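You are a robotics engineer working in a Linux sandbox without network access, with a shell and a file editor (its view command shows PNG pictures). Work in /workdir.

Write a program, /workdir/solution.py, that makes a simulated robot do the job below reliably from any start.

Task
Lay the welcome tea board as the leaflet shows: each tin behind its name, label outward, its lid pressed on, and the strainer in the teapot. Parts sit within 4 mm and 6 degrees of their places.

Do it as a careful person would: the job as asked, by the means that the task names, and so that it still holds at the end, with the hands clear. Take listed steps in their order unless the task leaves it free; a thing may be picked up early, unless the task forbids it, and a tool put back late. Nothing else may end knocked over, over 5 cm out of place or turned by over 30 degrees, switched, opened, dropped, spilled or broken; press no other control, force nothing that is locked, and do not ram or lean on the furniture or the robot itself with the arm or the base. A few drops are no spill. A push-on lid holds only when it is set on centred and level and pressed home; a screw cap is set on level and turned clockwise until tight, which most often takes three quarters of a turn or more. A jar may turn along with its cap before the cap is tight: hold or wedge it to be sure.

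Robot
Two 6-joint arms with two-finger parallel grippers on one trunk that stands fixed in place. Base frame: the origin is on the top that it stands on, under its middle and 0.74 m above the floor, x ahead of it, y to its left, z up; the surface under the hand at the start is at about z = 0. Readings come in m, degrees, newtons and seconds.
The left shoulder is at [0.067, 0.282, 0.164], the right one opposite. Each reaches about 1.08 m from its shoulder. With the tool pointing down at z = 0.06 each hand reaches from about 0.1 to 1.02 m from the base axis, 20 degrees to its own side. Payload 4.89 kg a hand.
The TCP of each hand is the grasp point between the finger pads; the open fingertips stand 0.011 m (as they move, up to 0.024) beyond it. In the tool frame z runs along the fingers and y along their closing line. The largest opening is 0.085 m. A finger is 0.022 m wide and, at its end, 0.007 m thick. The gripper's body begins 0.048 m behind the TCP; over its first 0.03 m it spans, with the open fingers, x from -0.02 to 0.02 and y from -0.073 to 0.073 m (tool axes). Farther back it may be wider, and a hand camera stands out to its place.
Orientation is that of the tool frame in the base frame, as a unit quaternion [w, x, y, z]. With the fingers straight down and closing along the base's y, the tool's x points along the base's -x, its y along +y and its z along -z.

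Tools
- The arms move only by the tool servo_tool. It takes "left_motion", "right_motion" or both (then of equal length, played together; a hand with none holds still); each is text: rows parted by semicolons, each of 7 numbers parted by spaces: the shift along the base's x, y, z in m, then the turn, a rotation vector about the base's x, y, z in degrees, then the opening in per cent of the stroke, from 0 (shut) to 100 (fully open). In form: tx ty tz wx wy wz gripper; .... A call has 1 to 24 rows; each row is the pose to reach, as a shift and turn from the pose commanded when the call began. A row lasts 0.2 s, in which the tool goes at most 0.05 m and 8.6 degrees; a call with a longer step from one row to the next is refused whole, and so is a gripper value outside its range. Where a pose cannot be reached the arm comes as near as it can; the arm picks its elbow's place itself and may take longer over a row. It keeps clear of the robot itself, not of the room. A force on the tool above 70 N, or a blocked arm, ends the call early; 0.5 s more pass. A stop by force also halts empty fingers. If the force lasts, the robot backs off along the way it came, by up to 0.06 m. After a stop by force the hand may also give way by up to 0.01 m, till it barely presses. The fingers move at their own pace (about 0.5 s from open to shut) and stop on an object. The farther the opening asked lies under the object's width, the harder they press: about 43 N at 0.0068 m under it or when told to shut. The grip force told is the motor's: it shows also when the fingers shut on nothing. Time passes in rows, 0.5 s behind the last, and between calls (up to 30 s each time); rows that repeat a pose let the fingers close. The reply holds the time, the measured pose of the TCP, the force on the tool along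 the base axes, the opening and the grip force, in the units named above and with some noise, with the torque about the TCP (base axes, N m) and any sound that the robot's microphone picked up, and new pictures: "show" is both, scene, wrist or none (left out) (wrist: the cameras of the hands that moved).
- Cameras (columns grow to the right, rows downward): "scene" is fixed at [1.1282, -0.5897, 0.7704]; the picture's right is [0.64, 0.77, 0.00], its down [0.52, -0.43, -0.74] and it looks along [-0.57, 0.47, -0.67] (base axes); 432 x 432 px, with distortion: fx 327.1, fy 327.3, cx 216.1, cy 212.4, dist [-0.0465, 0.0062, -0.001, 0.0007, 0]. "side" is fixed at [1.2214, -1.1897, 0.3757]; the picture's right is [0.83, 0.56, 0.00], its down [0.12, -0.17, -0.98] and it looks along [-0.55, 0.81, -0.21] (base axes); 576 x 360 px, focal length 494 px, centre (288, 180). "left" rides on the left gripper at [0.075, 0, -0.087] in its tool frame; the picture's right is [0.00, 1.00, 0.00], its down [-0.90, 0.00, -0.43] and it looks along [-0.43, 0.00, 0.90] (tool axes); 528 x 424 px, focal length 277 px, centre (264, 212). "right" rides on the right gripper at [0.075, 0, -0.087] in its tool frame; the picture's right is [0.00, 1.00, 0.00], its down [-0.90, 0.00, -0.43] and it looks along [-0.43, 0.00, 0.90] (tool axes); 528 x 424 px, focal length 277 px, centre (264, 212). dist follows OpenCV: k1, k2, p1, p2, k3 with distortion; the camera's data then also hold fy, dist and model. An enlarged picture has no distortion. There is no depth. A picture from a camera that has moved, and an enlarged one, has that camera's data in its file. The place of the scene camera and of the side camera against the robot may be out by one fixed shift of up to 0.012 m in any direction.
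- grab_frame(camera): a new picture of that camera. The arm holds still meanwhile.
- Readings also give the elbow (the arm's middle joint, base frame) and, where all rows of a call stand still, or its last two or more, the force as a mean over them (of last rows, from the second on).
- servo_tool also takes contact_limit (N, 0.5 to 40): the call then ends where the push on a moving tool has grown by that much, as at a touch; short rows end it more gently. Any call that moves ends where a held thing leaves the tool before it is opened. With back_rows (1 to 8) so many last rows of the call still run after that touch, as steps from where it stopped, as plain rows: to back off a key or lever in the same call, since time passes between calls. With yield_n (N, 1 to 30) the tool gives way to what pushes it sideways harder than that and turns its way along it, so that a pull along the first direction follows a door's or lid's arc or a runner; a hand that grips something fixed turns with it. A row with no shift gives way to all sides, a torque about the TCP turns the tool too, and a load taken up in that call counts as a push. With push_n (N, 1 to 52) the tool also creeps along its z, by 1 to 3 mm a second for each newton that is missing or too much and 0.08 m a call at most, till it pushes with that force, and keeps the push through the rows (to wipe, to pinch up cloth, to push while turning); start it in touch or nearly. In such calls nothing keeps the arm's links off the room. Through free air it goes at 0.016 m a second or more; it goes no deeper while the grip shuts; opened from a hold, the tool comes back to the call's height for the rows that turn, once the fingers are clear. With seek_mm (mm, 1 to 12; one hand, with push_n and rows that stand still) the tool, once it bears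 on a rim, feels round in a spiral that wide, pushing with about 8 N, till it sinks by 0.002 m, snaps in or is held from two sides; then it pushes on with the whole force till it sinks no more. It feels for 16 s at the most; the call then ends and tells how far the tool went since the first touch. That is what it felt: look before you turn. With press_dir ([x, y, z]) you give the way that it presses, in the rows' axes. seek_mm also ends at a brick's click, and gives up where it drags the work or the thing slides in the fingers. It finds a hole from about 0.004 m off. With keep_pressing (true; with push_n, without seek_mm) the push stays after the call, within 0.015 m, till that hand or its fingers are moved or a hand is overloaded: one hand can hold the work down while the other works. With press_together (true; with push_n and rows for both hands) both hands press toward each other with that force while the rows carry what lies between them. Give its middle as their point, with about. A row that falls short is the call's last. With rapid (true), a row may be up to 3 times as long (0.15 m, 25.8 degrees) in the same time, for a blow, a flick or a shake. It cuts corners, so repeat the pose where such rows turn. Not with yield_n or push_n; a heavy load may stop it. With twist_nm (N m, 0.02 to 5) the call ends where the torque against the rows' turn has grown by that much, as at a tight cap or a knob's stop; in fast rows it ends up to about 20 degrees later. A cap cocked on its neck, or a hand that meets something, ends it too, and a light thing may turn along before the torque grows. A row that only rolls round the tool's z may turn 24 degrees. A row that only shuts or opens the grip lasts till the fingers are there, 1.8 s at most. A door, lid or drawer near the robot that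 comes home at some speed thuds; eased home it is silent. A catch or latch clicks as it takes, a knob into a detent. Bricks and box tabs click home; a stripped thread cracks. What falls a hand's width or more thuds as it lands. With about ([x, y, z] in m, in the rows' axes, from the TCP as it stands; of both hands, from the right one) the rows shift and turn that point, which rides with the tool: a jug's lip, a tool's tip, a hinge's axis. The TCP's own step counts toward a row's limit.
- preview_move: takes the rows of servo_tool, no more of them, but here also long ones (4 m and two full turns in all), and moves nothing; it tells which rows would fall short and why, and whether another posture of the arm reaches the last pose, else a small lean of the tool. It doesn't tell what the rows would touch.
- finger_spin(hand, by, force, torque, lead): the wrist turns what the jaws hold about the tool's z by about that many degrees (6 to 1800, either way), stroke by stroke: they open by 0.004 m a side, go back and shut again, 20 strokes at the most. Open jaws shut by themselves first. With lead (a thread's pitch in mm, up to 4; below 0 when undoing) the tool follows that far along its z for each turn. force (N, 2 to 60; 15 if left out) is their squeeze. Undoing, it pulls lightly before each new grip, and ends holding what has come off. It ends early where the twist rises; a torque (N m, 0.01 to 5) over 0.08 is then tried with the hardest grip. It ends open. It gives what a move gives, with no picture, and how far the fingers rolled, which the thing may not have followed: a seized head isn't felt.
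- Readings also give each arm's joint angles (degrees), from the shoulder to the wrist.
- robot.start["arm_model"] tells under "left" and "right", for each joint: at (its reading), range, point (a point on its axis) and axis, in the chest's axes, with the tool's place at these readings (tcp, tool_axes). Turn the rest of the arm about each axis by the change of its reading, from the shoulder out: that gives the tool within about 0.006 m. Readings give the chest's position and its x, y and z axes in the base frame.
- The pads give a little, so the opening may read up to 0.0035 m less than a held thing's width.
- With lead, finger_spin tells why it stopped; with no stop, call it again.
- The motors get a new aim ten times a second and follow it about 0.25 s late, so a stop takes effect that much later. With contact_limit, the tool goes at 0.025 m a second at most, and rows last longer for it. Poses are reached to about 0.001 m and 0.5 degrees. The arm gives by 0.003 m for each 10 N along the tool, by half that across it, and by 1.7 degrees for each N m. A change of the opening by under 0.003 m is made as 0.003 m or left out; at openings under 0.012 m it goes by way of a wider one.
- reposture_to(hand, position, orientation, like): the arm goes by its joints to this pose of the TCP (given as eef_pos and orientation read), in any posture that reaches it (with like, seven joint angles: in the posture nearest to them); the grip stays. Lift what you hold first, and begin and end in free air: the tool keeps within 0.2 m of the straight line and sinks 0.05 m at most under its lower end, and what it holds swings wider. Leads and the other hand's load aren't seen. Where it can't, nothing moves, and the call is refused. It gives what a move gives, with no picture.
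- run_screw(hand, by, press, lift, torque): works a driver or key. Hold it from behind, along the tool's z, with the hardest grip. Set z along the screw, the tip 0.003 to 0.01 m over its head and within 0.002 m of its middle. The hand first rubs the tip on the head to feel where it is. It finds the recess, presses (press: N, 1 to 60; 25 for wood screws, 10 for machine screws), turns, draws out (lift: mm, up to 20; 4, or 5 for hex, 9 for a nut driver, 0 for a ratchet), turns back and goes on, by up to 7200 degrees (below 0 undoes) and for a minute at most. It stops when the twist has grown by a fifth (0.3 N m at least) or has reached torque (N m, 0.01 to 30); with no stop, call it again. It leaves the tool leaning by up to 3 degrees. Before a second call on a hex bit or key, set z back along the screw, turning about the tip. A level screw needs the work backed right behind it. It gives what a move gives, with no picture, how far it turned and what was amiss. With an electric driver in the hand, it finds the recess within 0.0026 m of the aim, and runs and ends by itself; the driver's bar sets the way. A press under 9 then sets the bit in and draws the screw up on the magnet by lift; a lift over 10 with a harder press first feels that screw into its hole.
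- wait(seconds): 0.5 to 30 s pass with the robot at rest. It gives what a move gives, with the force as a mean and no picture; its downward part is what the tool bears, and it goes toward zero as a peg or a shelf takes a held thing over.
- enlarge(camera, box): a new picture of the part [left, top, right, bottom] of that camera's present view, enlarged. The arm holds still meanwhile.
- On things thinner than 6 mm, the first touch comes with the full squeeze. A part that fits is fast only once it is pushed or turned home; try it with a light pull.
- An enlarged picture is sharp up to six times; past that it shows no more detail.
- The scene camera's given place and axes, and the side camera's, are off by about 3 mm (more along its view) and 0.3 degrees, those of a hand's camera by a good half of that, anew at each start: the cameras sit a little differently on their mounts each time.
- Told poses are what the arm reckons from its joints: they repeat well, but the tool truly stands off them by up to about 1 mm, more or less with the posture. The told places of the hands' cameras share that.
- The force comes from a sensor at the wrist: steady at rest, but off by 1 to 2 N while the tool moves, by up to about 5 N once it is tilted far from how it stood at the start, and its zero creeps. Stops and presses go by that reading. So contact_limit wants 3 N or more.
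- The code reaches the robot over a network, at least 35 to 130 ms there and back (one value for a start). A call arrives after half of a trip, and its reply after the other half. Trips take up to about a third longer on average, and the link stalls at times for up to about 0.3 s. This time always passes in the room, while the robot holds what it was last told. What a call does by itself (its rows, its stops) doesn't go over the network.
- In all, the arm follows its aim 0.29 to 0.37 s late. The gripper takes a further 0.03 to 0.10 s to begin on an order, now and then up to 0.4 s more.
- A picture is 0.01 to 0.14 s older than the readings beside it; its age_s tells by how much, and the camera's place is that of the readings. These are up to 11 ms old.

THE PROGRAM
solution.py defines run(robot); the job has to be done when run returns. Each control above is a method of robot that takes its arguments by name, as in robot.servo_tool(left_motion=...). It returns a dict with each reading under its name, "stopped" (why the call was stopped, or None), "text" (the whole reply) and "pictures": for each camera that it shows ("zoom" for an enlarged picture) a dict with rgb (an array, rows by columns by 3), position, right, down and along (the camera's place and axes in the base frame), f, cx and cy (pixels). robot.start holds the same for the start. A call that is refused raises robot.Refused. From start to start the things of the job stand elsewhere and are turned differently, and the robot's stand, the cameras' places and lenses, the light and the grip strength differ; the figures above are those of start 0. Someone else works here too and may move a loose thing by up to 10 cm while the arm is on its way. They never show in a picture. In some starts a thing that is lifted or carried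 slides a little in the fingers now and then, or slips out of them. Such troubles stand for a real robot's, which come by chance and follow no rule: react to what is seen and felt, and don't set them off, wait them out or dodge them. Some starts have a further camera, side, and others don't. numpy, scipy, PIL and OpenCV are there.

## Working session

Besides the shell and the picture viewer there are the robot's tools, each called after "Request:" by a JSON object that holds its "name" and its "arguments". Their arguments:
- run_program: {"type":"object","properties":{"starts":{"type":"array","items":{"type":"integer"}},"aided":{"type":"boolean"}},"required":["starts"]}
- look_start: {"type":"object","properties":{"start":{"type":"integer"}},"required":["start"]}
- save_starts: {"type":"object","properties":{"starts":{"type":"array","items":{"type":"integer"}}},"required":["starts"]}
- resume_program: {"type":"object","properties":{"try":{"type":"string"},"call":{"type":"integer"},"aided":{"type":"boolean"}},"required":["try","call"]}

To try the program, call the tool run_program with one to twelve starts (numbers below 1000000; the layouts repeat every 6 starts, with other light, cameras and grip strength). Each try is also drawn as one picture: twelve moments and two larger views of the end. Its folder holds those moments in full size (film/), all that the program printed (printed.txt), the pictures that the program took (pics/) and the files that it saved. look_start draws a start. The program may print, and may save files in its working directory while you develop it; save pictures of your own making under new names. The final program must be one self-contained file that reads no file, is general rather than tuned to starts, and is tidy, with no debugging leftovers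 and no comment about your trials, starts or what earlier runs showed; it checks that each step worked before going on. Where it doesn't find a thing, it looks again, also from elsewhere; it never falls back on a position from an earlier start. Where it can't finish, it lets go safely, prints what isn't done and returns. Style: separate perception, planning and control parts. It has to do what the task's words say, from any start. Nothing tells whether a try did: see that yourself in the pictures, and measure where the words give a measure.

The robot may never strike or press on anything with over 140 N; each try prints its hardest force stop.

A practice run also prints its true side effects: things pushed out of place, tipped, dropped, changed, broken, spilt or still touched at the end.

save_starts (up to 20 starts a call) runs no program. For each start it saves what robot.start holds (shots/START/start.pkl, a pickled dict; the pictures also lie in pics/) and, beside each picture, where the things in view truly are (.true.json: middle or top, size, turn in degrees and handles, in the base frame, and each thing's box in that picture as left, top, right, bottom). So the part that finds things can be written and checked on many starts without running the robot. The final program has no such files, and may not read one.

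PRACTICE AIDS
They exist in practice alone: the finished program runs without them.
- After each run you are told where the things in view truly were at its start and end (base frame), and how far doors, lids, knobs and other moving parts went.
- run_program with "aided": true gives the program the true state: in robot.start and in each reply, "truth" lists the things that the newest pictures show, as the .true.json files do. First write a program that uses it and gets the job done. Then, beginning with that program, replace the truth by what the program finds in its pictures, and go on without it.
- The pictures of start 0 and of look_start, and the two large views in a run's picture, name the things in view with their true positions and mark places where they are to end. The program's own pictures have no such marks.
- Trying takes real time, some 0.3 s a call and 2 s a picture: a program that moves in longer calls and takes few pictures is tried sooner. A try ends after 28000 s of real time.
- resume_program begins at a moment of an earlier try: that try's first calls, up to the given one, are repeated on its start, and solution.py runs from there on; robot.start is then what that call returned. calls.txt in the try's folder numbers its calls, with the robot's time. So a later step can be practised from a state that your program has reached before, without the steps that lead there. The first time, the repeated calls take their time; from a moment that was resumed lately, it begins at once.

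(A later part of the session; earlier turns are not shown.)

```bash
cd /workdir/my; cat src/c_perception.py
```

```text
# ======================================================================================
# Perception: shapes are matched to the edges in the hand cameras' pictures
# ======================================================================================

# Hue range, saturation range.
PAINTS = {'red': ((-25, 18), (0.45, 1)), 'gold': ((22, 60), (0.5, 1)),
          'wood': ((15, 55), (0.35, 1)), 'green': ((80, 160), (0.3, 1)),
          'teal': ((125, 200), (0.2, 1)), 'blue': ((180, 245), (0.3, 1)),
          'pale': ((-180, 180), (0, 0.42))}


class View:
    """One picture of a hand's camera, with the camera's place and the edges in it."""

    def __init__(self, picture, tool, gap, mount):
        axes = np.array([picture['right'], picture['down'], picture['along']], float).T
        told = Pose(np.array(picture['position']) * 1000, Rotation.from_matrix(axes).as_matrix())
        self.camera, self.tool = told @ mount, tool
        self.focal = picture['f']
        self.centre = np.array([picture['cx'], picture['cy']]) - 0.5
        self.tone = cv2.GaussianBlur(picture['rgb'].astype(np.float32), (0, 0), 0.9)
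        self.size = np.array(self.tone.shape[1::-1])
        self.unmasked = self._outside_hand(gap)
        self.hsv = cv2.cvtColor(self.tone / 255, cv2.COLOR_RGB2HSV)
        self.brightest = float(cv2.blur(self.hsv[..., 2], (9, 9)).max())
        self._thin_edges()
        self.blurred, self.painted = {}, {}

    def _outside_hand(self, gap):
        mask = np.zeros(self.tone.shape[:2], np.uint8)
        mask[3:-3, 3:-3] = 1
        for block in finger_blocks(gap) + HAND_BODY[:1]:
            corners = self.project(self.tool(block.skin(1000)))
            cv2.fillConvexPoly(mask, cv2.convexHull(np.round(corners).astype(np.int32)), 0)
        return cv2.erode(mask, np.ones((3, 3)))

    def _thin_edges(self):
        """Edges one pixel wide, as vectors of their strength along twice their direction."""
        gx, gy = (cv2.Sobel(self.tone, -1, i, 1 - i, scale=1 / 8) for i in (1, 0))
        xx, yy, xy = (gx * gx).mean(2), (gy * gy).mean(2), (gx * gy).mean(2)
        doubled = np.arctan2(2 * xy, xx - yy)
        slope = np.sqrt(np.hypot(xx - yy, 2 * xy))
        self.brightness = cv2.blur(self.tone.mean(2), (7, 7)) + 12
        self.grain = 2.5 * float(np.percentile(slope, 30)) + 0.1
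        v, u = np.indices(slope.shape, np.float32)
        du, dv = np.cos(doubled / 2), np.sin(doubled / 2)
        crest = np.all([slope >= cv2.remap(slope, u + s * du, v + s * dv, cv2.INTER_LINEAR)
                        for s in (-1, 1)], 0)
        strength = self.strength(slope, self.brightness) * crest * self.unmasked
        self.edges = np.dstack([strength * np.cos(doubled), strength * np.sin(doubled)])

    def strength(self, slope, brightness):
        contrast = np.maximum(slope - self.grain, 0) / brightness
        return contrast / (contrast + 0.025)

    def edge_field(self, blur):
        if blur not in self.blurred:
            self.blurred[blur] = cv2.GaussianBlur(self.edges, (0, 0), blur) * (2.5 * blur)
        return self.blurred[blur]

    def project(self, points):
        q = self.camera.local(points)
        return self.centre + self.focal * q[..., :2] / np.maximum(q[..., 2:], 5)

    def sample(self, image, pixels):
        u, v = (np.clip(pixels[..., i] + 0.5, 0, self.size[i] - 1).astype(int) for i in (0, 1))
        return image[v, u]

    def shows(self, points, blocks=()):
        """Which points lie in the picture and are hidden neither by the hand nor by a block."""
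        seen = self.sample(self.unmasked, self.project(points)) > 0
        if len(blocks) and seen.any():
            depths = np.r_[1:30:4, 30:200:10][:, None]
            rays = points[seen, None] + unit(self.camera.p - points[seen])[:, None] * depths
            seen[seen] = distance_to(blocks, rays).min(1) > 0.5
        return seen

    def normals(self, points, tangents):
        along = unit(self.project(points + 0.1 * tangents) - self.project(points))
        return np.c_[-along[:, 1], along[:, 0]]

    def leverage(self, points, normals):
        """How far an edge moves across itself, in pixels, for each mm along the camera's axes."""
        q = self.camera.local(points)
        return np.c_[normals, -(normals * q[:, :2]).sum(1) / q[:, 2]] * self.focal / q[:, 2:]

    def nearest_edges(self, pixels, normals, reach):
        """The offset along each normal to the most telling edge there, and its strength."""
        steps = np.arange(-math.ceil(reach) - 2, math.ceil(reach) + 2.1, 0.5)
        across = np.c_[-normals[:, 1], normals[:, 0]]
        profile = 0
        for aside in (-1.5, 0, 1.5):
            spots = (pixels + aside * across)[:, None] + steps[:, None] * normals[:, None]
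            profile += cv2.remap(self.tone, spots.astype(np.float32), None, cv2.INTER_CUBIC) / 3
        slope = np.linalg.norm(profile[:, 2:] - profile[:, :-2], axis=2) / math.sqrt(3)
        before, middle, after, steps = slope[:, :-2], slope[:, 1:-1], slope[:, 2:], steps[2:-2]
        strength = self.strength(middle, self.sample(self.brightness, pixels)[:, None])
        strength *= (middle > before) & (middle >= after) & (np.abs(steps) <= reach)
        best = np.arange(len(pixels)), (strength * np.exp(-(steps / reach) ** 2)).argmax(1)
        bend = np.minimum(before[best] - 2 * middle[best] + after[best], -1e-6)
        fine = np.clip(0.25 * (before[best] - after[best]) / bend, -0.5, 0.5)
        return steps[best[1]] + fine, strength[best]

    def has_paint(self, points, paint):
        if paint not in self.painted:
            (low, high), (palest, richest) = PAINTS[paint]
            hue, saturation, value = np.moveaxis(self.hsv, -1, 0)
            glare = (value > 0.9 * self.brightest) & (paint == 'gold')
            self.painted[paint] = glare | (((hue - low) % 360 <= high - low)
                                           & (saturation >= palest) & (saturation <= richest))
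        return self.sample(self.painted[paint], self.project(points))


@dataclass
class Match:
    pose: Pose
    support: float = 0.0
    paint: float = 0.0

    def convinces(self, support=0.3):
        return self.support >= support and self.paint >= 0.35


class Matcher:
    """Finds the pose of one shape in some views, allowing for the blocks that may hide it.

    Spans and spreads are six numbers, for the shifts and turns along the axes of a frame.
    """
    PIXEL_STEPS = (1.5, 2.2, 3.3, 5.0, 7.5, 11.0, 16.0, 24.0)

    def __init__(self, shape, views, blocks=()):
        self.shape, self.views, self.blocks = shape, views, blocks

    def outlines(self, pose):
        """For each view, the edge points to be expected in it, in the shape's own frame."""
        found = []
        for view in self.views:
            points, tangents = self.shape.outline(pose.local(view.camera.p))
            seen = view.shows(pose(points), self.blocks)
            found.append((points[seen], tangents[seen]))
        return found

    def locate(self, guess, spans, frame=None):
        """The best match within the spans around a guess."""
        frame = frame or Pose(guess(self.shape.middle))
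        spans = np.array(spans, float)
        outlines = self.outlines(guess)
        if sum(len(points) for points, _ in outlines) < 15:
            return Match(guess)
        matches = [self.refine(guess, frame, delta, spans / 2, outlines)
                   for delta in self.sweep(guess, frame, spans, outlines, keep=3)]
        best = max(matches, key=lambda match: match.support)
        delta = np.r_[frame.local(best.pose(guess.local(frame.p))),
                      turn_vector(frame.R.T @ best.pose.R @ guess.R.T @ frame.R)]
        return self.refine(guess, frame, delta, spans / 2, self.outlines(best.pose))

    def scan(self, centre, spans, keep):
        """Likely poses within wide spans, judged by the edges that show from straight above."""
        outline = self.shape.outline(np.array([0, 0, 1e4]))
        if len(self.shape.profile):
            outline = tuple(part[self._on_top_rings(*outline)] for part in outline)
        frame = Pose(centre.p)
        deltas = self.sweep(centre, frame, np.array(spans, float), [outline] * len(self.views),
                            keep, by_paint=self.shape.paint is not None)
        return [centre.nudged(frame, delta) for delta in deltas]

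    @staticmethod
    def _on_top_rings(points, tangents):
        on_ring = (np.abs((points * tangents).sum(1)) < 1e-3) & (tangents[:, 2] == 0)
        return on_ring & (points[:, 2] > 7)

    def scan_tumbled(self, centre, reach, keep):
        """Likely poses around a point of a thing that leans or has fallen over."""
        across = np.arange(-reach, reach + 1, 5)
        ticks = [across, across, [TRAY_FLOOR / 2, BOARD_TOP - 2], [0], [0], [0]]
        shifts = np.stack(np.meshgrid(*ticks, indexing='ij')[:3], -1)
        found = []
        for R in self.shape.tumbles():
            pose = self.shape.resting(R, centre * (1, 1, 0))
            outlines = [self.shape.outline(pose.local(view.camera.p)) for view in self.views]
            scores = self._score_grid(pose, Pose(), ticks, self._thinned(outlines, 70), 3.0,
                                      self.shape.paint is not None)
            scores *= distance_to(self.blocks, pose(self.shape.middle) + shifts) > 0
            found += [(score, pose.shifted(delta[:3]))
                      for score, delta in self._peaks(scores, ticks, 3)]
        best = []
        for _, pose in sorted(found, key=lambda pair: -pair[0]):
            near = sum(math.dist(pose(self.shape.middle), other(self.shape.middle)) < 25
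                       for other in best)
            if near < 4 and len(best) < keep:
                best.append(pose)
        return best

    def sweep(self, guess, frame, spans, outlines, keep, by_paint=False):
        """Try a grid of poses, then finer grids around the best; gives their offsets."""
        outlines = self._thinned(outlines, 160)
        rates = np.max([np.sqrt((self._jacobian(view, guess, frame, *outline)[0] ** 2).mean(0))
                        for view, outline in zip(self.views, outlines) if len(outline[0])], 0)
        count = sum(len(points) for points, _ in outlines)

        def best_on_grid(centre, spans, keep, budget):
            for pixels in self.PIXEL_STEPS:
                halves = np.round(spans * rates / pixels).astype(int)
                if np.prod(2.0 * halves + 1) * count <= budget:
                    break
            ticks = [middle + np.linspace(-span, span, 2 * half + 1) * (half > 0)
                     for middle, span, half in zip(centre, spans, halves)]
            scores = self._score_grid(guess, frame, ticks, outlines, 0.55 * pixels, by_paint)
            deltas = [delta for _, delta in self._peaks(scores, ticks, keep)]
            if pixels <= self.PIXEL_STEPS[1]:
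                return deltas
            finer = np.minimum(spans, pixels / 1.5 / (rates + 1e-9))
            return [best_on_grid(delta, finer, 1, budget)[0] for delta in deltas]

        return best_on_grid(np.zeros(6), spans, keep, 1.2e7 if spans[:2].max() > 60 else 2e6)

    @staticmethod
    def _thinned(outlines, count):
        return [tuple(part[::len(part) // count + 1] for part in outline) for outline in outlines]

    @staticmethod
    def _peaks(scores, ticks, keep):
        peaks = np.argwhere(scores == maximum_filter(scores, 3))
        return [(scores[tuple(peak)], np.array([tick[i] for tick, i in zip(ticks, peak)]))
                for peak in peaks[np.argsort(-scores[tuple(peaks.T)])[:keep]]]

    def _score_grid(self, guess, frame, ticks, outlines, blur, by_paint):
        shifts = np.stack(np.meshgrid(*ticks[:3], indexing='ij'), -1).reshape(-1, 3) @ frame.R.T
        scores = []
        for angles in itertools.product(*ticks[3:]):
            pose = guess.nudged(frame, (0, 0, 0, *angles))
            weight = np.ones(len(shifts))
            if by_paint:
                patches = pose(self.shape.patch[::2]) + shifts[:, None]
                weight = np.minimum(self._paint_share(patches), 0.6)
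            alive = weight > 0.2
            total, seen = np.zeros(len(shifts)), np.full(len(shifts), 0.0)
            for view, (points, tangents) in zip(self.views, outlines):
                normal = view.normals(pose(points), tangents @ pose.R.T)
                pixels = view.project(pose(points) + shifts[alive, None])
                edges = view.sample(view.edge_field(blur), pixels)
                agreement = (edges[..., 0] * (normal[:, 0] ** 2 - normal[:, 1] ** 2)
                             + edges[..., 1] * 2 * normal[:, 0] * normal[:, 1])
                total[alive] += np.clip(agreement, -0.5, 1).sum(1)
                seen[alive] += 0.2 * len(points) + 0.8 * view.sample(view.unmasked, pixels).sum(1)
            scores.append(weight * total / (seen + 1))
        return np.array(scores).T.reshape([len(tick) for tick in ticks])

    def _paint_share(self, points, blocks=()):
        painted = seen = 0
        for view in self.views:
            shown = view.shows(points, blocks)
            painted = painted + (shown & view.has_paint(points, self.shape.paint)).sum(-1)
            seen = seen + shown.sum(-1)
        return painted / np.maximum(seen, 3)

    def _jacobian(self, view, pose, frame, points, tangents):
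        """Edge movement for each unit of the pose's offsets, and of the camera's own."""
        points = pose(points)
        normals = view.normals(points, tangents @ pose.R.T)
        in_camera = view.leverage(points, normals)
        in_frame = in_camera @ view.camera.R.T @ frame.R
        by_pose = np.c_[in_frame, np.radians(np.cross(frame.local(points), in_frame))]
        by_camera = -np.c_[in_camera, np.radians(np.cross(view.camera.local(points), in_camera))]
        return by_pose, by_camera, normals

    def _edge_misfits(self, pose, frame, outlines, reach):
        rows = []
        for view, (points, tangents) in zip(self.views, outlines):
            if len(points):
                by_pose, by_camera, normals = self._jacobian(view, pose, frame, points, tangents)
                misfit, strength = view.nearest_edges(view.project(pose(points)), normals, reach)
                rows.append(np.c_[by_pose, by_camera, misfit, strength])
        rows = np.vstack(rows or [np.zeros((1, 14))])
        return rows[:, :12], rows[:, 12], rows[:, 13]

    @staticmethod
    def _robust_step(jacobian, misfit, strength, reach, so_far, spreads):
        prior = 1 / (np.asarray(spreads) + 1e-4) ** 2
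        step = np.zeros(len(so_far))
        for _ in range(5):
            weight = 2 * strength / (1 + ((misfit - jacobian @ step) / (0.4 * reach)) ** 2) ** 2
            step = np.linalg.solve(jacobian.T @ (jacobian * weight[:, None]) + np.diag(prior),
                                   jacobian.T @ (weight * misfit) - prior * so_far)
        return step

    def refine(self, guess, frame, delta, spreads, outlines):
< truncated lines 290-305 >
...loat((self._agreements(pose, self.outlines(pose)) - 0.25).sum())

    def _agreements(self, pose, outlines):
        agreements = [np.zeros(5)]
        for view, (points, tangents) in zip(self.views, outlines):
            normal = view.normals(pose(points), tangents @ pose.R.T)
            edges = view.sample(view.edge_field(1.2), view.project(pose(points)))
            agreements.append(edges[:, 0] * (normal[:, 0] ** 2 - normal[:, 1] ** 2)
                              + edges[:, 1] * 2 * normal[:, 0] * normal[:, 1])
        return np.clip(np.concatenate(agreements), -0.5, 1)

    def paint(self, pose):
        if self.shape.paint is None:
            return 1.0
        return float(self._paint_share(pose(self.shape.patch), self.blocks))

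    def calibrate(self, pose):
        """Fit the pose of a level thing together with the error of the camera's mount."""
        frame, delta = Pose(pose.p), np.zeros(12)
        told = [view.camera for view in self.views]
        spreads = (5, 5, 0, 0, 0, 2) + (2, 2, 2, 0.2, 0.2, 0.2)
        for reach in (9, 7, 5, 4, 3, 2.5, 2, 1.5, 1.5):
            now = pose.nudged(frame, delta[:6])
            delta += self._robust_step(*self._edge_misfits(now, frame, self.outlines(now), reach),
                                       reach, delta, spreads)
            correction = Pose(delta[6:9], turn(*delta[9:]))
            for view, camera in zip(self.views, told):
                view.camera = camera @ correction
        pose = pose.nudged(frame, delta[:6])
        return Match(pose, self.support(pose, self.outlines(pose)), self.paint(pose)), correction


def locate_gripped(grip, view, expected, blocks):
    """The pose of a part on which the fingers have just closed; they centre it between them."""
    frame = Pose(expected(grip.shape.middle), turn(z=view.tool.yaw))
    spans = (5, 1.5, 0, 0, 0, grip.twist / 3)
    return Matcher(grip.shape, [view], blocks).locate(expected, spans, frame)


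def locate_held(grip, view, hold):
    """The pose of a part in the fingers, where it may have slid down or, more rarely, swung."""
    matcher, expected = Matcher(grip.shape, [view]), view.tool @ hold
    pads = Pose(view.tool((0, 0, 5)), turn(z=view.tool.yaw))
    if grip.shape is SPOON:
        expected = matcher.locate(expected, (0, 2.5, 0, 3, 0, 0), pads).pose
    slid = max((expected.raised(-slide) for slide in np.arange(-9, grip.overlap, 1.5)),
               key=matcher.evidence)
    if grip.shape is SPOON:
        return matcher.locate(slid, (0, 1.5, 0, 2, 0, 0), pads)
    upright = matcher.locate(slid, (0, 1.5, 2, 0, 0, grip.twist), pads)
    swung = matcher.locate(upright.pose, (5, 1.5, 6, 3, 12, grip.twist / 3), pads)
    return swung if swung.support > upright.support + 0.07 else upright


def plate_paints(views, board):
    """The paint of the name plate before each tin's place, which is the paint of its tin."""
    def share(place, paint):
        points = board(rectangle(NAME_PLATE_X, place[1], BOARD_TOP, 5.4, 24, 3)[0])
        return sum((view.has_paint(points, paint) & view.shows(points)).mean() for view in views)

    return max(itertools.permutations(TINS), key=lambda paints: sum(map(share, TIN_PLACES, paints)))


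def facing_label(views, shape, pose, blocks):
    """A tin's pose turned so that its x points out of the label; None if the views leave that open.

    The label is on the face that shows no paint, or on the only face that is out of sight.
    """
    faces = [pose.spun(angle) for angle in (0, 90, 180, 270)]
    bare, hidden = np.zeros(4), np.zeros(4, bool)
    for i, face in enumerate(faces):
        points, votes = face(TIN_LABEL), []
        for view in views:
            if unit(view.camera.p - points.mean(0)) @ face.R[:, 0] > 0.2:
                votes += list(~view.has_paint(points, shape.paint)[view.shows(points, blocks)])
        hidden[i] = len(votes) <= 20
        bare[i] = 0 if hidden[i] else np.mean(votes)
    second, first = np.sort(bare)[-2:]
    if hidden.sum() == 1 and first < 0.1:
        return faces[hidden.argmax()]
    return faces[bare.argmax()] if first > 0.55 and first > second + 0.25 else None


Survey = collections.namedtuple('Survey', 'views centre reach')
Sighting = collections.namedtuple('Sighting', 'pose carrier')


class Scene:
    """What is known of the things on the table."""

    def __init__(self):
        self.board, self.leaflet = Thing('board', BOARD), Thing('leaflet', LEAFLET)
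        self.holder = Thing('spoon holder', SPOON_HOLDER)
        self.trays = {side: Thing('tray', TRAY) for side in SIDES}
        self.parts = []

    def blocks(self, *but):
        things = [self.board, self.leaflet, self.holder, *self.trays.values(), *self.parts]
        return [RACKS] + [block for thing in things if thing not in but for block in thing.blocks()]

    def fixed(self):
        """What stands high enough to meet an arm's links."""
        return WALLS + [RACKS] + self.leaflet.blocks()

    def level(self, point):
        """The height of the surface that a thing would stand on at a point."""
        spot = np.array([point[0], point[1], BOARD_TOP / 2])
        if self.board.seat and self.board.blocks()[0].distance(spot) < 0:
            in_recess = distance_to(BOARD.hollows, self.board.pose.local(spot) + (0, 0, 14)) < -15
            return RECESS_FLOOR if in_recess else BOARD_TOP
        areas = [TRAY_AREA.carried_by(tray.pose) for tray in self.trays.values() if tray.seat]
        return TRAY_FLOOR if distance_to(areas, spot) < 0 else TABLE_TOP

    def ground(self, point):
        return np.array([point[0], point[1], self.level(point)])

    def missing(self):
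        return [thing for thing in [self.holder] + self.parts if thing.seat is None]

    def lose(self, thing):
        """Forget where a thing is, and all that it carries."""
        thing.last_seen = thing.middle
        for part in self.parts:
            if part.carrier is thing:
                self.lose(part)
        thing.seat, thing.carrier, thing.label_seen = None, None, False

    def has_room(self, shape, pose, carrier=None):
        """Whether a shape at a pose would stay out of the things that are known."""
        others = self.blocks(self.board, carrier)
        cores = np.array([block.pose.p for block in shape.blocks_at(pose)])
        return (distance_to(others, pose(shape.skin)).min() > -4
                and distance_to(others, cores).min() > 0
                and distance_to(self.leaflet.blocks(), cores * (1, 1, 0)).min() > 8)

    # ---- Following things whose places are known

    def matcher(self, thing, views):
        near = [block for block in self.blocks(thing)
                if thing.seat is None or block.distance(thing.pose.p) < 300]
        return Matcher(thing.shape, views, near)

    def confirm(self, thing, views, spans, support=0.3):
        """Look for a thing close to where it is believed to be; faint edges need its paint."""
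        if thing.shape is SPOON and not thing.fallen:
            return self.stands_in_slot(thing, views)
        yaw_shows = thing.shape.period > 0 or thing.pose.tilt > 10
        spans = np.array(spans) * (1, 1, 1, 1, 1, yaw_shows)
        match = self.matcher(thing, views).locate(thing.pose, spans)
        confirmed = match.convinces(support) or match.support >= support + 0.1
        if confirmed:
            thing.seen_at(match.pose)
        return confirmed

    def stands_in_slot(self, spoon, views):
        """A spoon stands only in a slot, and there it can do no more than lean a little."""
        mouth = spoon.pose @ Pose((0, 0, 20))
        match = self.matcher(spoon, views).locate(spoon.pose, (1, 1, 0, 4, 5, 6), mouth)
        return spoon.carrier is not None and match.support > 0.17

    def confirm_board(self, views):
        return self.confirm(self.board, views, (5, 5, 0, 0, 0, 1.5), 0.35)

    def measure(self, part, views):
        """Fit a part in full to close views; it counts as upright unless they clearly deny that.

        What looks alike from afar is told apart here: the two ends of a fallen part, the two
        sides of a tin's lid, and the ways that the teapot's spout may point.
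        """
        if part.shape is SPOON and not part.fallen:
            return self.stands_in_slot(part, views)
        matcher, guesses = self.matcher(part, views), [part.pose]
        if part.fallen:
            guesses.append(matcher.locate(part.pose, (30, 30, 0, 0, 0, 15)).pose)
        if part.fallen or part.shape is TIN_LID:
            guesses += [guess @ Pose(2 * part.shape.middle, turn(x=180)) for guess in guesses]
        match = max((matcher.locate(guess, (6, 6, 8, 8, 8, 8)) for guess in guesses),
                    key=lambda match: matcher.evidence(match.pose))
        if part.shape is TEAPOT:
            turned = max(map(match.pose.spun, range(0, 360, 6)), key=matcher.evidence)
            match = matcher.locate(turned, (3, 3, 3, 4, 4, 4))
        if match.pose.tilt < 15:
            middle = match.pose(part.shape.middle)
            guess = Pose.upright(*(middle - part.shape.middle), match.pose.yaw)
            upright = matcher.locate(guess, (3, 3, 4, 0, 0, part.shape.twist))
            if upright.support > match.support - 0.05:
                match = upright
        if match.convinces(0.33):
            part.seen_at(match.pose)
        return match.convinces(0.33)

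    def well_in_view(self, thing, views):
        matcher = self.matcher(thing, views)
        shown = sum(len(points) for points, _ in matcher.outlines(thing.pose))
        whole = sum(len(thing.shape.outline(thing.pose.local(view.camera.p))[0]) for view in views)
        return shown > 0.55 * whole

    def doubtful(self, views):
        """Follow the things that have shifted a little, and give those that may be gone.

        The spoons are too thin to be judged from afar, and a lid speaks for what it covers.
        """
        sizeable = [thing for thing in [self.holder] + self.parts if thing.shape is not SPOON]
        covered = [thing.carrier for thing in sizeable]
        return [thing for thing in sizeable
                if thing.seat and thing not in covered and self.well_in_view(thing, views)
                and not self.confirm(thing, views, (6, 6, 0, 0, 0, 6), 0.33)]

    def read_labels(self, views):
        for tin in self.parts:
            if tin.seat and not tin.facing_known and not tin.fallen:
                pose = facing_label(views, tin.shape, tin.pose, self.blocks(tin))
                if pose:
                    tin.seen_at(pose)
                    tin.label_seen = True

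    # ---- Finding things whose places are not known

    def find_fixture(self, thing, views, centre, spans, support):
        """Look for a large thing that stands on the table."""
        matcher = self.matcher(thing, views)
        guesses = matcher.scan(centre, spans, 4) + ([thing.pose] if thing.seat else [])
        best = max((matcher.locate(guess, (6, 6, 0, 0, 0, 2)) for guess in guesses),
                   key=lambda match: match.support)
        if best.convinces(support):
            thing.put(best.pose)
        return best.convinces(support)

    def standing(self, shape, count, survey):
        """The likeliest upright poses of a shape in a survey."""
        matcher = Matcher(shape, survey.views, self.blocks())
        turns_in_scan = shape.period / 2 * (len(shape.profile) == 0)
        guesses = matcher.scan(Pose((*survey.centre[:2], TRAY_FLOOR)),
                               (survey.reach, survey.reach, 0, 0, 0, turns_in_scan),
                               count + (8 if turns_in_scan else 2))
        spans = (6, 15, 0, 0, 0, 4) if turns_in_scan else (6, 6, 0, 0, 0, shape.period / 2)
        guesses = [guess.at_height(self.level(guess.p)) for guess in guesses]
        return [matcher.locate(guess, spans, guess) for guess in guesses]

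    def tumbled(self, shape, survey):
        """The likeliest poses in a survey of a shape that does not stand upright."""
        matcher = Matcher(shape, survey.views, self.blocks())
        return [matcher.locate(guess, (4, 4, 8, 8, 8, 8))
                for guess in matcher.scan_tumbled(survey.centre, survey.reach, 16)]

    def find_standing(self, surveys):
        """Give each missing thing the best upright match of its shape that has room.

        The spoons are taken to be in their holder, until the fingers tell otherwise.
        """
        shapes = collections.Counter(thing.shape for thing in self.missing())
        found = [(shape, match) for shape, count in shapes.items() if shape is not SPOON
                 for survey in surveys for match in self.standing(shape, count, survey)]
        for shape, match in sorted(found, key=lambda pair: -pair[1].support):
            thing = next((thing for thing in self.missing() if thing.shape is shape), None)
            if thing and match.convinces(0.4) and self.has_room(shape, match.pose):
                thing.put(match.pose)
        if self.holder.seat:
            spoons = [part for part in self.parts if part.shape is SPOON]
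            for spoon, slot in zip(spoons, HOLDER_SLOTS):
                spoon.put(self.holder.pose @ slot, self.holder)
        self.read_labels([view for survey in surveys for view in survey.views])

    def free_slots(self, spoon):
        """The slots in which a missing spoon may stand."""
        slots = [Sighting(spoon.goal, self.board)]
        if self.holder.seat:
            slots += [Sighting(self.holder.pose @ slot, self.holder) for slot in HOLDER_SLOTS]
        return [slot for slot in slots if self.has_room(SPOON, *slot)]

    def sightings(self, thing, survey):
        """Where a survey may show a thing: upright at first, then fallen if it may have fallen."""
        found, may_have_fallen = [], thing in self.parts and thing.last_seen is not None
        if thing.shape is not SPOON:
            found += [(match, None) for match in self.standing(thing.shape, 2, survey)]
            if may_have_fallen and thing.support.seat:
                matcher = Matcher(thing.shape, survey.views, self.blocks())
                found.append((matcher.locate(thing.goal, (2, 2, 4, 0, 0, 0)), thing.support))
        yield from self._likeliest(thing, found, 0.52)
        found = [(match, carrier) for match, carrier in found if match.support < 0.52]
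        if may_have_fallen:
            found += [(match, None) for match in self.tumbled(thing.shape, survey)]
        yield from self._likeliest(thing, found, 0.3)

    def _likeliest(self, thing, found, support):
        likely, axis = [], [(0, 0, 0), (0, 0, 60)]
        for match, carrier in sorted(found, key=lambda pair: -pair[0].support):
            repeated = any(np.allclose(pose(axis), match.pose(axis), atol=6) for pose, _ in likely)
            if (match.convinces(support) and not repeated
                    and self.has_room(thing.shape, match.pose, carrier)):
                likely.append(Sighting(match.pose, carrier))
        return likely[:3]
```

```bash
cd /workdir/my; cat src/d_planning.py
```

```text
# ======================================================================================
# Planning: poses and paths that keep the hand and the arm's links clear
# ======================================================================================

class Trouble(Exception):
    """A step did not work."""


def arm_spheres(side, tool):
    """Spheres (x, y, z, radius) along the arm's links with the elbow up; None beyond its reach."""
    mirror = np.array([1.0, -SIDES[side], 1.0])
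    along, camera_side = tool.R[:, 2] * mirror, tool.R[:, 0] * mirror
    base, wrist = np.array([60.0, -420.0, 164.0]), tool.p * mirror - 242 * along
    dx, dy, _ = wrist - base
    if math.hypot(dx, dy) < 180:
        return None
    swing = math.atan2(dy, dx) - math.asin(134 / math.hypot(dx, dy))
    ahead, inward, up = turn(z=math.degrees(swing)).T
    knuckle = wrist - 100 * unit(np.cross(along, inward))
    out, rise = (knuckle - base) @ ahead, (knuckle - base) @ up
    span = math.hypot(out, rise)
    wrist_at_limit = abs(along @ inward) > 0.85 or camera_side @ unit(wrist - knuckle) > 0.97
    if wrist_at_limit or not 170 < span < 800:
        return None
    lean = math.atan2(out, rise) - math.acos((425 ** 2 + span ** 2 - 392 ** 2) / (850 * span))
    elbow = base + 425 * (ahead * math.sin(lean) + up * math.cos(lean))
    links = [(base + 38 * inward, base + 158 * inward, 60),
             (base + 138 * inward, elbow + 138 * inward, 52),
             (elbow + 27 * inward, elbow + 147 * inward, 55),
             (elbow + 7 * inward, knuckle - 127 * inward, 40),
             (knuckle - 147 * inward, knuckle, 40), (knuckle, wrist, 42),
             (wrist, wrist + 100 * along, 42)]
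    spheres = []
    for a, b, radius in links:
        centres = np.linspace(a, b, math.ceil(math.dist(a, b) / 25) + 1) * mirror
        spheres.append(np.c_[centres, np.full(len(centres), radius)])
    return np.vstack(spheres)


def arm_room(side, tool, blocks):
    spheres = arm_spheres(side, tool)
    if spheres is None:
        return -100.0
    return float((distance_to(blocks, spheres[:, :3]) - spheres[:, 3]).min())


BODY_POINTS = np.vstack([block.skin(22) for block in HAND_BODY])


@functools.lru_cache(maxsize=None)
def hand_points(gap):
    return np.vstack([block.skin(10) for block in finger_blocks(gap)] + [BODY_POINTS])


def hand_room(tool, points, blocks, above=-np.inf):
    """The room around points of the hand; those under a height count as if they were at it."""
    near = [block for block in blocks if block.distance(tool.p) < 320]
    return float(min(distance_to(near, np.maximum(tool(points), (-np.inf, -np.inf, above))).min(),
                     100))


def shortfall(room, wanted):
    """A cost that grows as the room falls below what is wanted, and steeply on contact."""
    return 20 * max(0.0, 1 - room / wanted) ** 2 + 20 * max(0.0, 1 - room)


def lean_of(tool):
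    """The angle between the fingers and straight down."""
    return 180 - tool.tilt


def looks_down(tool):
    """Whether the hand's camera sees what is under the fingers."""
    return lean_of(tool) < 30


def change_of_lean(a, b):
    return turn_vector(turn(z=-b.yaw) @ b.R @ a.R.T @ turn(z=a.yaw))


def between(a, b, share):
    """A pose on the way from a to b. The wrist cannot spin freely, so yaw never wraps."""
    lean = turn(*(share * change_of_lean(a, b))) @ turn(z=-a.yaw) @ a.R
    return Pose(a.p + share * (b.p - a.p), turn(z=a.yaw + share * (b.yaw - a.yaw)) @ lean)


def poses_along(waypoints, step, angle):
    """Poses from the first waypoint (left out) to the last, at most a step and an angle apart."""
    poses = []
    for a, b in zip(waypoints, waypoints[1:]):
        rotation = math.hypot(b.yaw - a.yaw, *change_of_lean(a, b))
        count = math.ceil(max(math.dist(a.p, b.p) / step, rotation / angle, 0.01))
        poses += [between(a, b, (i + 1) / count) for i in range(count)]
    return poses


def passing_height(start, end, points, blocks, margin):
    """The lowest height of the TCP at which the hand and its load pass over everything."""
    path = [start] + poses_along([start, end], 25, 12)
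    swept = np.vstack([pose.at_height(0)(points) for pose in path])
    height = TRAY_RIM + margin - swept[:, 2].min()
    for block in blocks:
        if block.pose.tilt < 1:
            flat = np.c_[swept[:, :2], np.full(len(swept), block.pose.p[2])]
            over = block.distance(flat) < 12
            if over.any():
                top = block.pose.p[2] + block.half[2]
                height = max(height, top + margin - swept[over, 2].min())
    leaning = [block for block in blocks if block.pose.tilt >= 1]
    while distance_to(leaning, swept + (0, 0, height)).min() < 6 and height < 400:
        height += 15
    return height


def sides_for(point, goal_y=0.0):
    """The arms, with the handier one for a point first."""
    return sorted(SIDES, key=lambda side: -SIDES[side] * (point[1] + goal_y / 2 + 60))


def take_nearest(part, parts):
    """Of the like parts that still wait, let this step take the one nearest to its place."""
    waiting = [other for other in parts
               if other.name == part.name and other.seat and not other.in_place]
    nearest = min(waiting, key=lambda other: math.dist(other.pose.p, part.goal.p), default=part)
    (part.seat, part.carrier), (nearest.seat, nearest.carrier) = (
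        (nearest.seat, nearest.carrier), (part.seat, part.carrier))


def grasp_pose(grip, yaw, pitch):
    """The tool's pose, in a part's frame, with the pads centred on the part's axis."""
    tips = grip.tips + 7 * abs(math.sin(math.radians(pitch)))
    contact = min(grip.shape.height - tips, 30) / 2
    behind_tips = min(contact / (abs(math.cos(math.radians(pitch))) + 1e-6), max(contact, 11))
    R = attitude(yaw, pitch)
    return Pose((0, 0, tips + contact) - R[:, 2] * (fingertip(grip.width) - behind_tips), R)


@functools.lru_cache(maxsize=None)
def grasps(grip):
    """The grasps of a grip in which only the pads touch the part."""
    shut = hand_points(grip.width)
    points = np.vstack([shut[shut[:, 2] < fingertip(grip.width) - 50], hand_points(grip.opening)])
    poses = [grasp_pose(grip, yaw, pitch) for pitch in range(-180, 180, 6) for yaw in grip.yaws]
    return [pose for pose in poses if distance_to(grip.shape.bulk, pose(points)).min() > 0]


@dataclass
class Transfer:
    """How one arm moves a part from origin to a seat on a carrier; hold is its pose in the hand."""
    side: str
    part: Part
    grip: Grip
    origin: Pose
    hold: Pose
    seat: Pose
    carrier: Thing = None

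    @property
    def target(self):
        return self.carrier.pose @ self.seat if self.carrier else self.seat

    def tool_for(self, pose):
        return pose @ self.hold.inverse()

    def tool_over(self, pose):
        """Like tool_for, but raised until the open fingers are clear of the part."""
        tool = self.tool_for(pose)
        top = pose(self.part.shape.skin)[:, 2].max()
        return tool.raised(top + 25 - tool(hand_points(self.grip.opening))[:, 2].min())


class TransferPlanner:
    """Chooses how one arm takes a part and sets it down, by the room and the lean of the hand.

    Each plan gives a transfer, or None if there is none. least_room applies toward other parts.
    """
    STEEPEST_TAKE, STEEPEST_GIVE, STEEPEST_IN_SIGHT, WORST_COST = 67, 91, 25, 120

    def __init__(self, scene, part, side, grip, least_room):
        self.scene, self.part, self.side, self.grip = scene, part, side, grip
        self.least_room = least_room
        self.blocks, self.firm = scene.blocks(part) + WALLS, scene.blocks(*scene.parts) + WALLS
        self.points = hand_points(self.grip.opening)
        self.costs = {}

    def to_its_place(self):
        part = self.part
        if part.fallen:
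            return None
        return self._best([part.place.spun(spin) for spin in part.spins], part.support,
                          self.STEEPEST_IN_SIGHT)

    def to_stand_elsewhere(self, shunned=()):
        """Stand the part somewhere roomy; a spoon stands only in its holder."""
        shape, holder = self.part.shape, self.scene.holder
        if shape is SPOON:
            slots = [slot for slot in HOLDER_SLOTS
                     if holder.seat and self.scene.has_room(shape, holder.pose @ slot, holder)]
            return self._best([slot.spun(spin) for slot in slots for spin in (0, 180)], holder)
        spots = self._free_spots(np.hypot(*shape.skin[:, :2].T).max(), shunned)
        return self._best([Pose(spot).spun(spin) for spot in spots for spin in range(0, 360, 30)])

    def to_lie_handily(self, tilt):
        """Lay a fallen part somewhere roomy, tilted toward the robot, to be stood up from there."""
        shape = self.part.shape
        spots = self._free_spots(np.linalg.norm(shape.skin - shape.middle, axis=1).max(), ())
        return self._best([shape.resting(turn(y=-tilt) @ turn(z=roll), spot)
                           for spot in spots for roll in range(0, 360, shape.period or 180)])

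    def _free_spots(self, radius, shunned):
        """Some level places, roomy and near to the part but well away from the shunned blocks."""
        spots = np.array([self.scene.ground((x, y))
                          for x in range(350, 676, 25) for y in range(-560, 461, 20)])
        spots = spots[(distance_to(self.blocks, spots + (0, 0, 4)) > radius + 8)
                      & (distance_to(shunned, spots) > radius + 90)]
        merit = (np.minimum(distance_to(self.blocks, spots + (0, 0, 70)), 110)
                 - np.linalg.norm(spots - self.part.middle, axis=1) / 5)
        chosen = []
        for spot in spots[np.argsort(-merit)]:
            if len(chosen) < 6 and all(math.dist(spot, other) > 60 for other in chosen):
                chosen.append(spot)
        return chosen

    def _best(self, seats, carrier=None, steepest=STEEPEST_GIVE):
        best, least = None, self.WORST_COST
        for take in self._takes():
            if self._lean_cost(take) >= least:
                break
            taking = self._cost(take) + 15 * sum(distance < 8 and angle < 15 for distance, angle
                                                 in map(take.offset_to, self.part.failed_grasps))
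            if taking >= least:
                continue
            for seat in seats:
                transfer = Transfer(self.side, self.part, self.grip, self.part.pose,
                                    take.inverse() @ self.part.pose, seat, carrier)
                give = transfer.tool_for(transfer.target)
                total = taking + abs(take.yaw - give.yaw) / 150
                if lean_of(give) > steepest or total + self._lean_cost(give) >= least:
                    continue
                total += self._cost(give)
                if total < least:
                    total += self._way_cost(take, give)
                if total < least:
                    best, least = transfer, total
        return best

    def _takes(self):
        """The tool's poses on the part, the steepest first.

        The fingertips stay on the ground or, for a thick part that lies beside it, over the board.
        """
        part, opening, takes = self.part, self.grip.opening, []
        tips = square_around(np.zeros(3), 11, opening / 2, [fingertip(opening)])
        for take in (part.pose @ grasp for grasp in grasps(self.grip)):
            if lean_of(take) < self.STEEPEST_TAKE and abs(take.R[2, 1]) < 0.45:
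                floors, lowest = [self.scene.level(take.p) - 2.5], take(tips)[:, 2].min()
                if part.fallen and lowest < BOARD_TOP < part.middle[2]:
                    floors.append(BOARD_TOP + 2)
                takes += [take.raised(max(0, floor - lowest)) for floor in floors]
        return sorted(takes, key=self._lean_cost)

    @staticmethod
    def _lean_cost(tool):
        camera_below = tool.R[2, 0] < -0.01
        return (0.2 * lean_of(tool) + (lean_of(tool) / 45) ** 4 + 0.05 * camera_below
                + 40 * tool.R[2, 1] ** 2 + (tool.yaw / 110) ** 4 + 500 * (abs(tool.yaw) > 172))

    def _cost(self, tool):
        key = tuple(np.round(np.r_[tool.p, 100 * tool.R.ravel()]))
        if key not in self.costs:
            above = self.scene.level(tool.p) + 8
            room = hand_room(tool, self.points, self.blocks, above)
            blocked = room < 0 and hand_room(tool, self.points, self.firm, above) < 0
            self.costs[key] = (self._lean_cost(tool) + shortfall(room, 2 * self.grip.slack)
                               + shortfall(hand_room(tool, BODY_POINTS, [TABLE]) - TRAY_FLOOR, 15)
                               + 3 * shortfall(self._links_room(tool), 25)
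                               + self.WORST_COST * (blocked or room < self.least_room))
        return self.costs[key]

    def _links_room(self, tool):
        """Only behind a leaning hand do the links come as low as the parts."""
        blocks = self.scene.fixed() if looks_down(tool) else self.blocks
        return arm_room(self.side, tool, blocks + [TABLE])

    def _way_cost(self, take, give):
        """The cost of the tightest place on the way from a level hand to take, give and back."""
        take, give = (tool.at_height(max(tool.p[2] + 50, 190)) for tool in (take, give))
        level = Pose((480, SIDES[self.side] * 150, 250), attitude(0))
        way = poses_along([level, take, give, level], 60, 15)
        return shortfall(min(min(self._links_room(tool), hand_room(tool, BODY_POINTS, WALLS))
                             for tool in way), 15)


def squared(pose, yaw):
    """A round thing's pose spun to a yaw or, if it leans, so that its y is level."""
    x, y, _ = pose.R[:, 2]
    azimuth = math.degrees(math.atan2(y, x)) if pose.tilt > 1 else yaw
    return Pose(pose.p, turn(z=azimuth) @ turn(y=pose.tilt * (pose.tilt > 1)))


def first_transfer(scene, part, plan, least_room):
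    """The transfer that a plan gives with the first arm and grip that can do it, or None."""
    goal = part.goal if part.support.seat else part.pose
    if not part.shape.period:
        part.seen_at(squared(part.pose, goal.yaw))
    planners = (TransferPlanner(scene, part, side, grip, least_room)
                for side in sides_for(part.middle, goal.p[1]) for grip in part.grips)
    return next(filter(None, map(plan, planners)), None)


def uppermost(scene, part):
    """The first of the things that have to come off a part before it is taken, or the part."""
    riders = [other for other in scene.parts if other.carrier is part and not other.snapped]
    return uppermost(scene, riders[0]) if riders else part


def plan_transfer(scene, part):
    """Move a part to its place; failing that, put it or what hinders it somewhere roomier.

    The fingers may brush a neighbour only where none of this can be done without.
    """
    def gap_to(other):
        return distance_to(other.blocks(), part.pose(part.shape.skin)).min()

    def out_of_the_way(planner):
        return planner.to_stand_elsewhere(part.blocks())

    top = uppermost(scene, part)
    choices = [(part, TransferPlanner.to_its_place)] if top is part else []
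    choices += [(top, TransferPlanner.to_stand_elsewhere)]
    choices += [(top, functools.partial(TransferPlanner.to_lie_handily, tilt=tilt))
                for tilt in top.shape.stages if top.fallen and tilt < top.pose.tilt + 50]
    loose = [other for other in scene.parts if other is not part and other.carrier is None]
    choices += [(other, out_of_the_way)
                for other in sorted(loose, key=gap_to) if gap_to(other) < 45]
    for least_room, (moved, plan) in itertools.product((1, -3), choices):
        if transfer := first_transfer(scene, moved, plan, least_room):
            return transfer
    raise Trouble(f'there is no room to move the {part.name}')


def viewing_pose(side, eye, target, yaws, fixed):
    """The tool's pose that shows target above the fingers, from eye or as near to it as fits."""
    def option(share, yaw):
        place = eye + share * (np.array([420, SIDES[side] * 200, eye[2]]) - eye)
        ahead = turn(z=yaw)[:, 0] @ (place - target)
        R = attitude(yaw, 9 + math.degrees(math.atan2(ahead, place[2] - target[2])))
        pose = Pose(place - R @ CAMERA_IN_TOOL.p, R)
        room = min(arm_room(side, pose, fixed), hand_room(pose, hand_points(FULL_GAP), fixed))
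        return shortfall(room, 30) + 12 * share + abs(yaw) / 90, pose

    options = itertools.starmap(option, itertools.product(np.linspace(0, 1, 11), yaws))
    return min(options, key=lambda pair: pair[0])[1]


def resting_pose(side, fixed):
    """A pose high on the arm's own side, as far out as its links have room."""
    poses = [Pose((x, SIDES[side] * y, 330), attitude(0))
             for x in (450, 500, 550) for y in range(160, 341, 30)]
    return min(poses,
               key=lambda pose: shortfall(arm_room(side, pose, fixed), 40) - abs(pose.p[1]) / 60)


def plan_leaflet_push(side, start, leaflet, distance, blocks):
    """Waypoints for shut fingers to push the leaflet by its edge on this side toward the other."""
    outward = SIDES[side] * leaflet.R[:, 1]
    edge = (leaflet @ CARD)((0, SIDES[side] * CARD_HALF_WIDTH, 0.47 * CARD_HEIGHT))
    points = hand_points(0.0)
    behind_tips = points[points[:, 2] < -15]

    def room(pose, shift):
        around = blocks + LEAFLET.blocks_at(leaflet.shifted(-shift * outward))
        return min(arm_room(side, pose, around), hand_room(pose, behind_tips, around))

    def plan(lean, inward, yaw):
        R = leaflet.R @ turn(x=SIDES[side] * inward) @ turn(y=lean) @ attitude(yaw)
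        thickness = 14 if yaw == 0 else 11
        touching = Pose(edge - R[:, 2] * (fingertip(0) - 16) + thickness * outward, R)
        beside, pushed = touching.shifted(18 * outward), touching.shifted(-distance * outward)
        free = pushed.shifted(15 * outward)
        way_in = [start, beside.shifted(-110 * R[:, 2]), beside]
        way_out = [free, free.shifted(-110 * R[:, 2])]
        rooms = [room(pose, 0) for pose in poses_along(way_in, 60, 20)]
        rooms += [room(between(touching, pushed, share), share * distance) for share in (0, 0.5, 1)]
        rooms += [room(pose, distance) for pose in way_out]
        return min(*rooms, 15) - 0.1 * inward - 0.01 * abs(yaw), way_in[1:], pushed, way_out

    merit, *path = max((plan(*choice) for choice in itertools.product(
        (25, 35, 45, 55), (0, 10, 20, 30), (-90, 0, 90))), key=lambda result: result[0])
    if merit < -5:
        raise Trouble('there is no room to push the leaflet')
    return path
```

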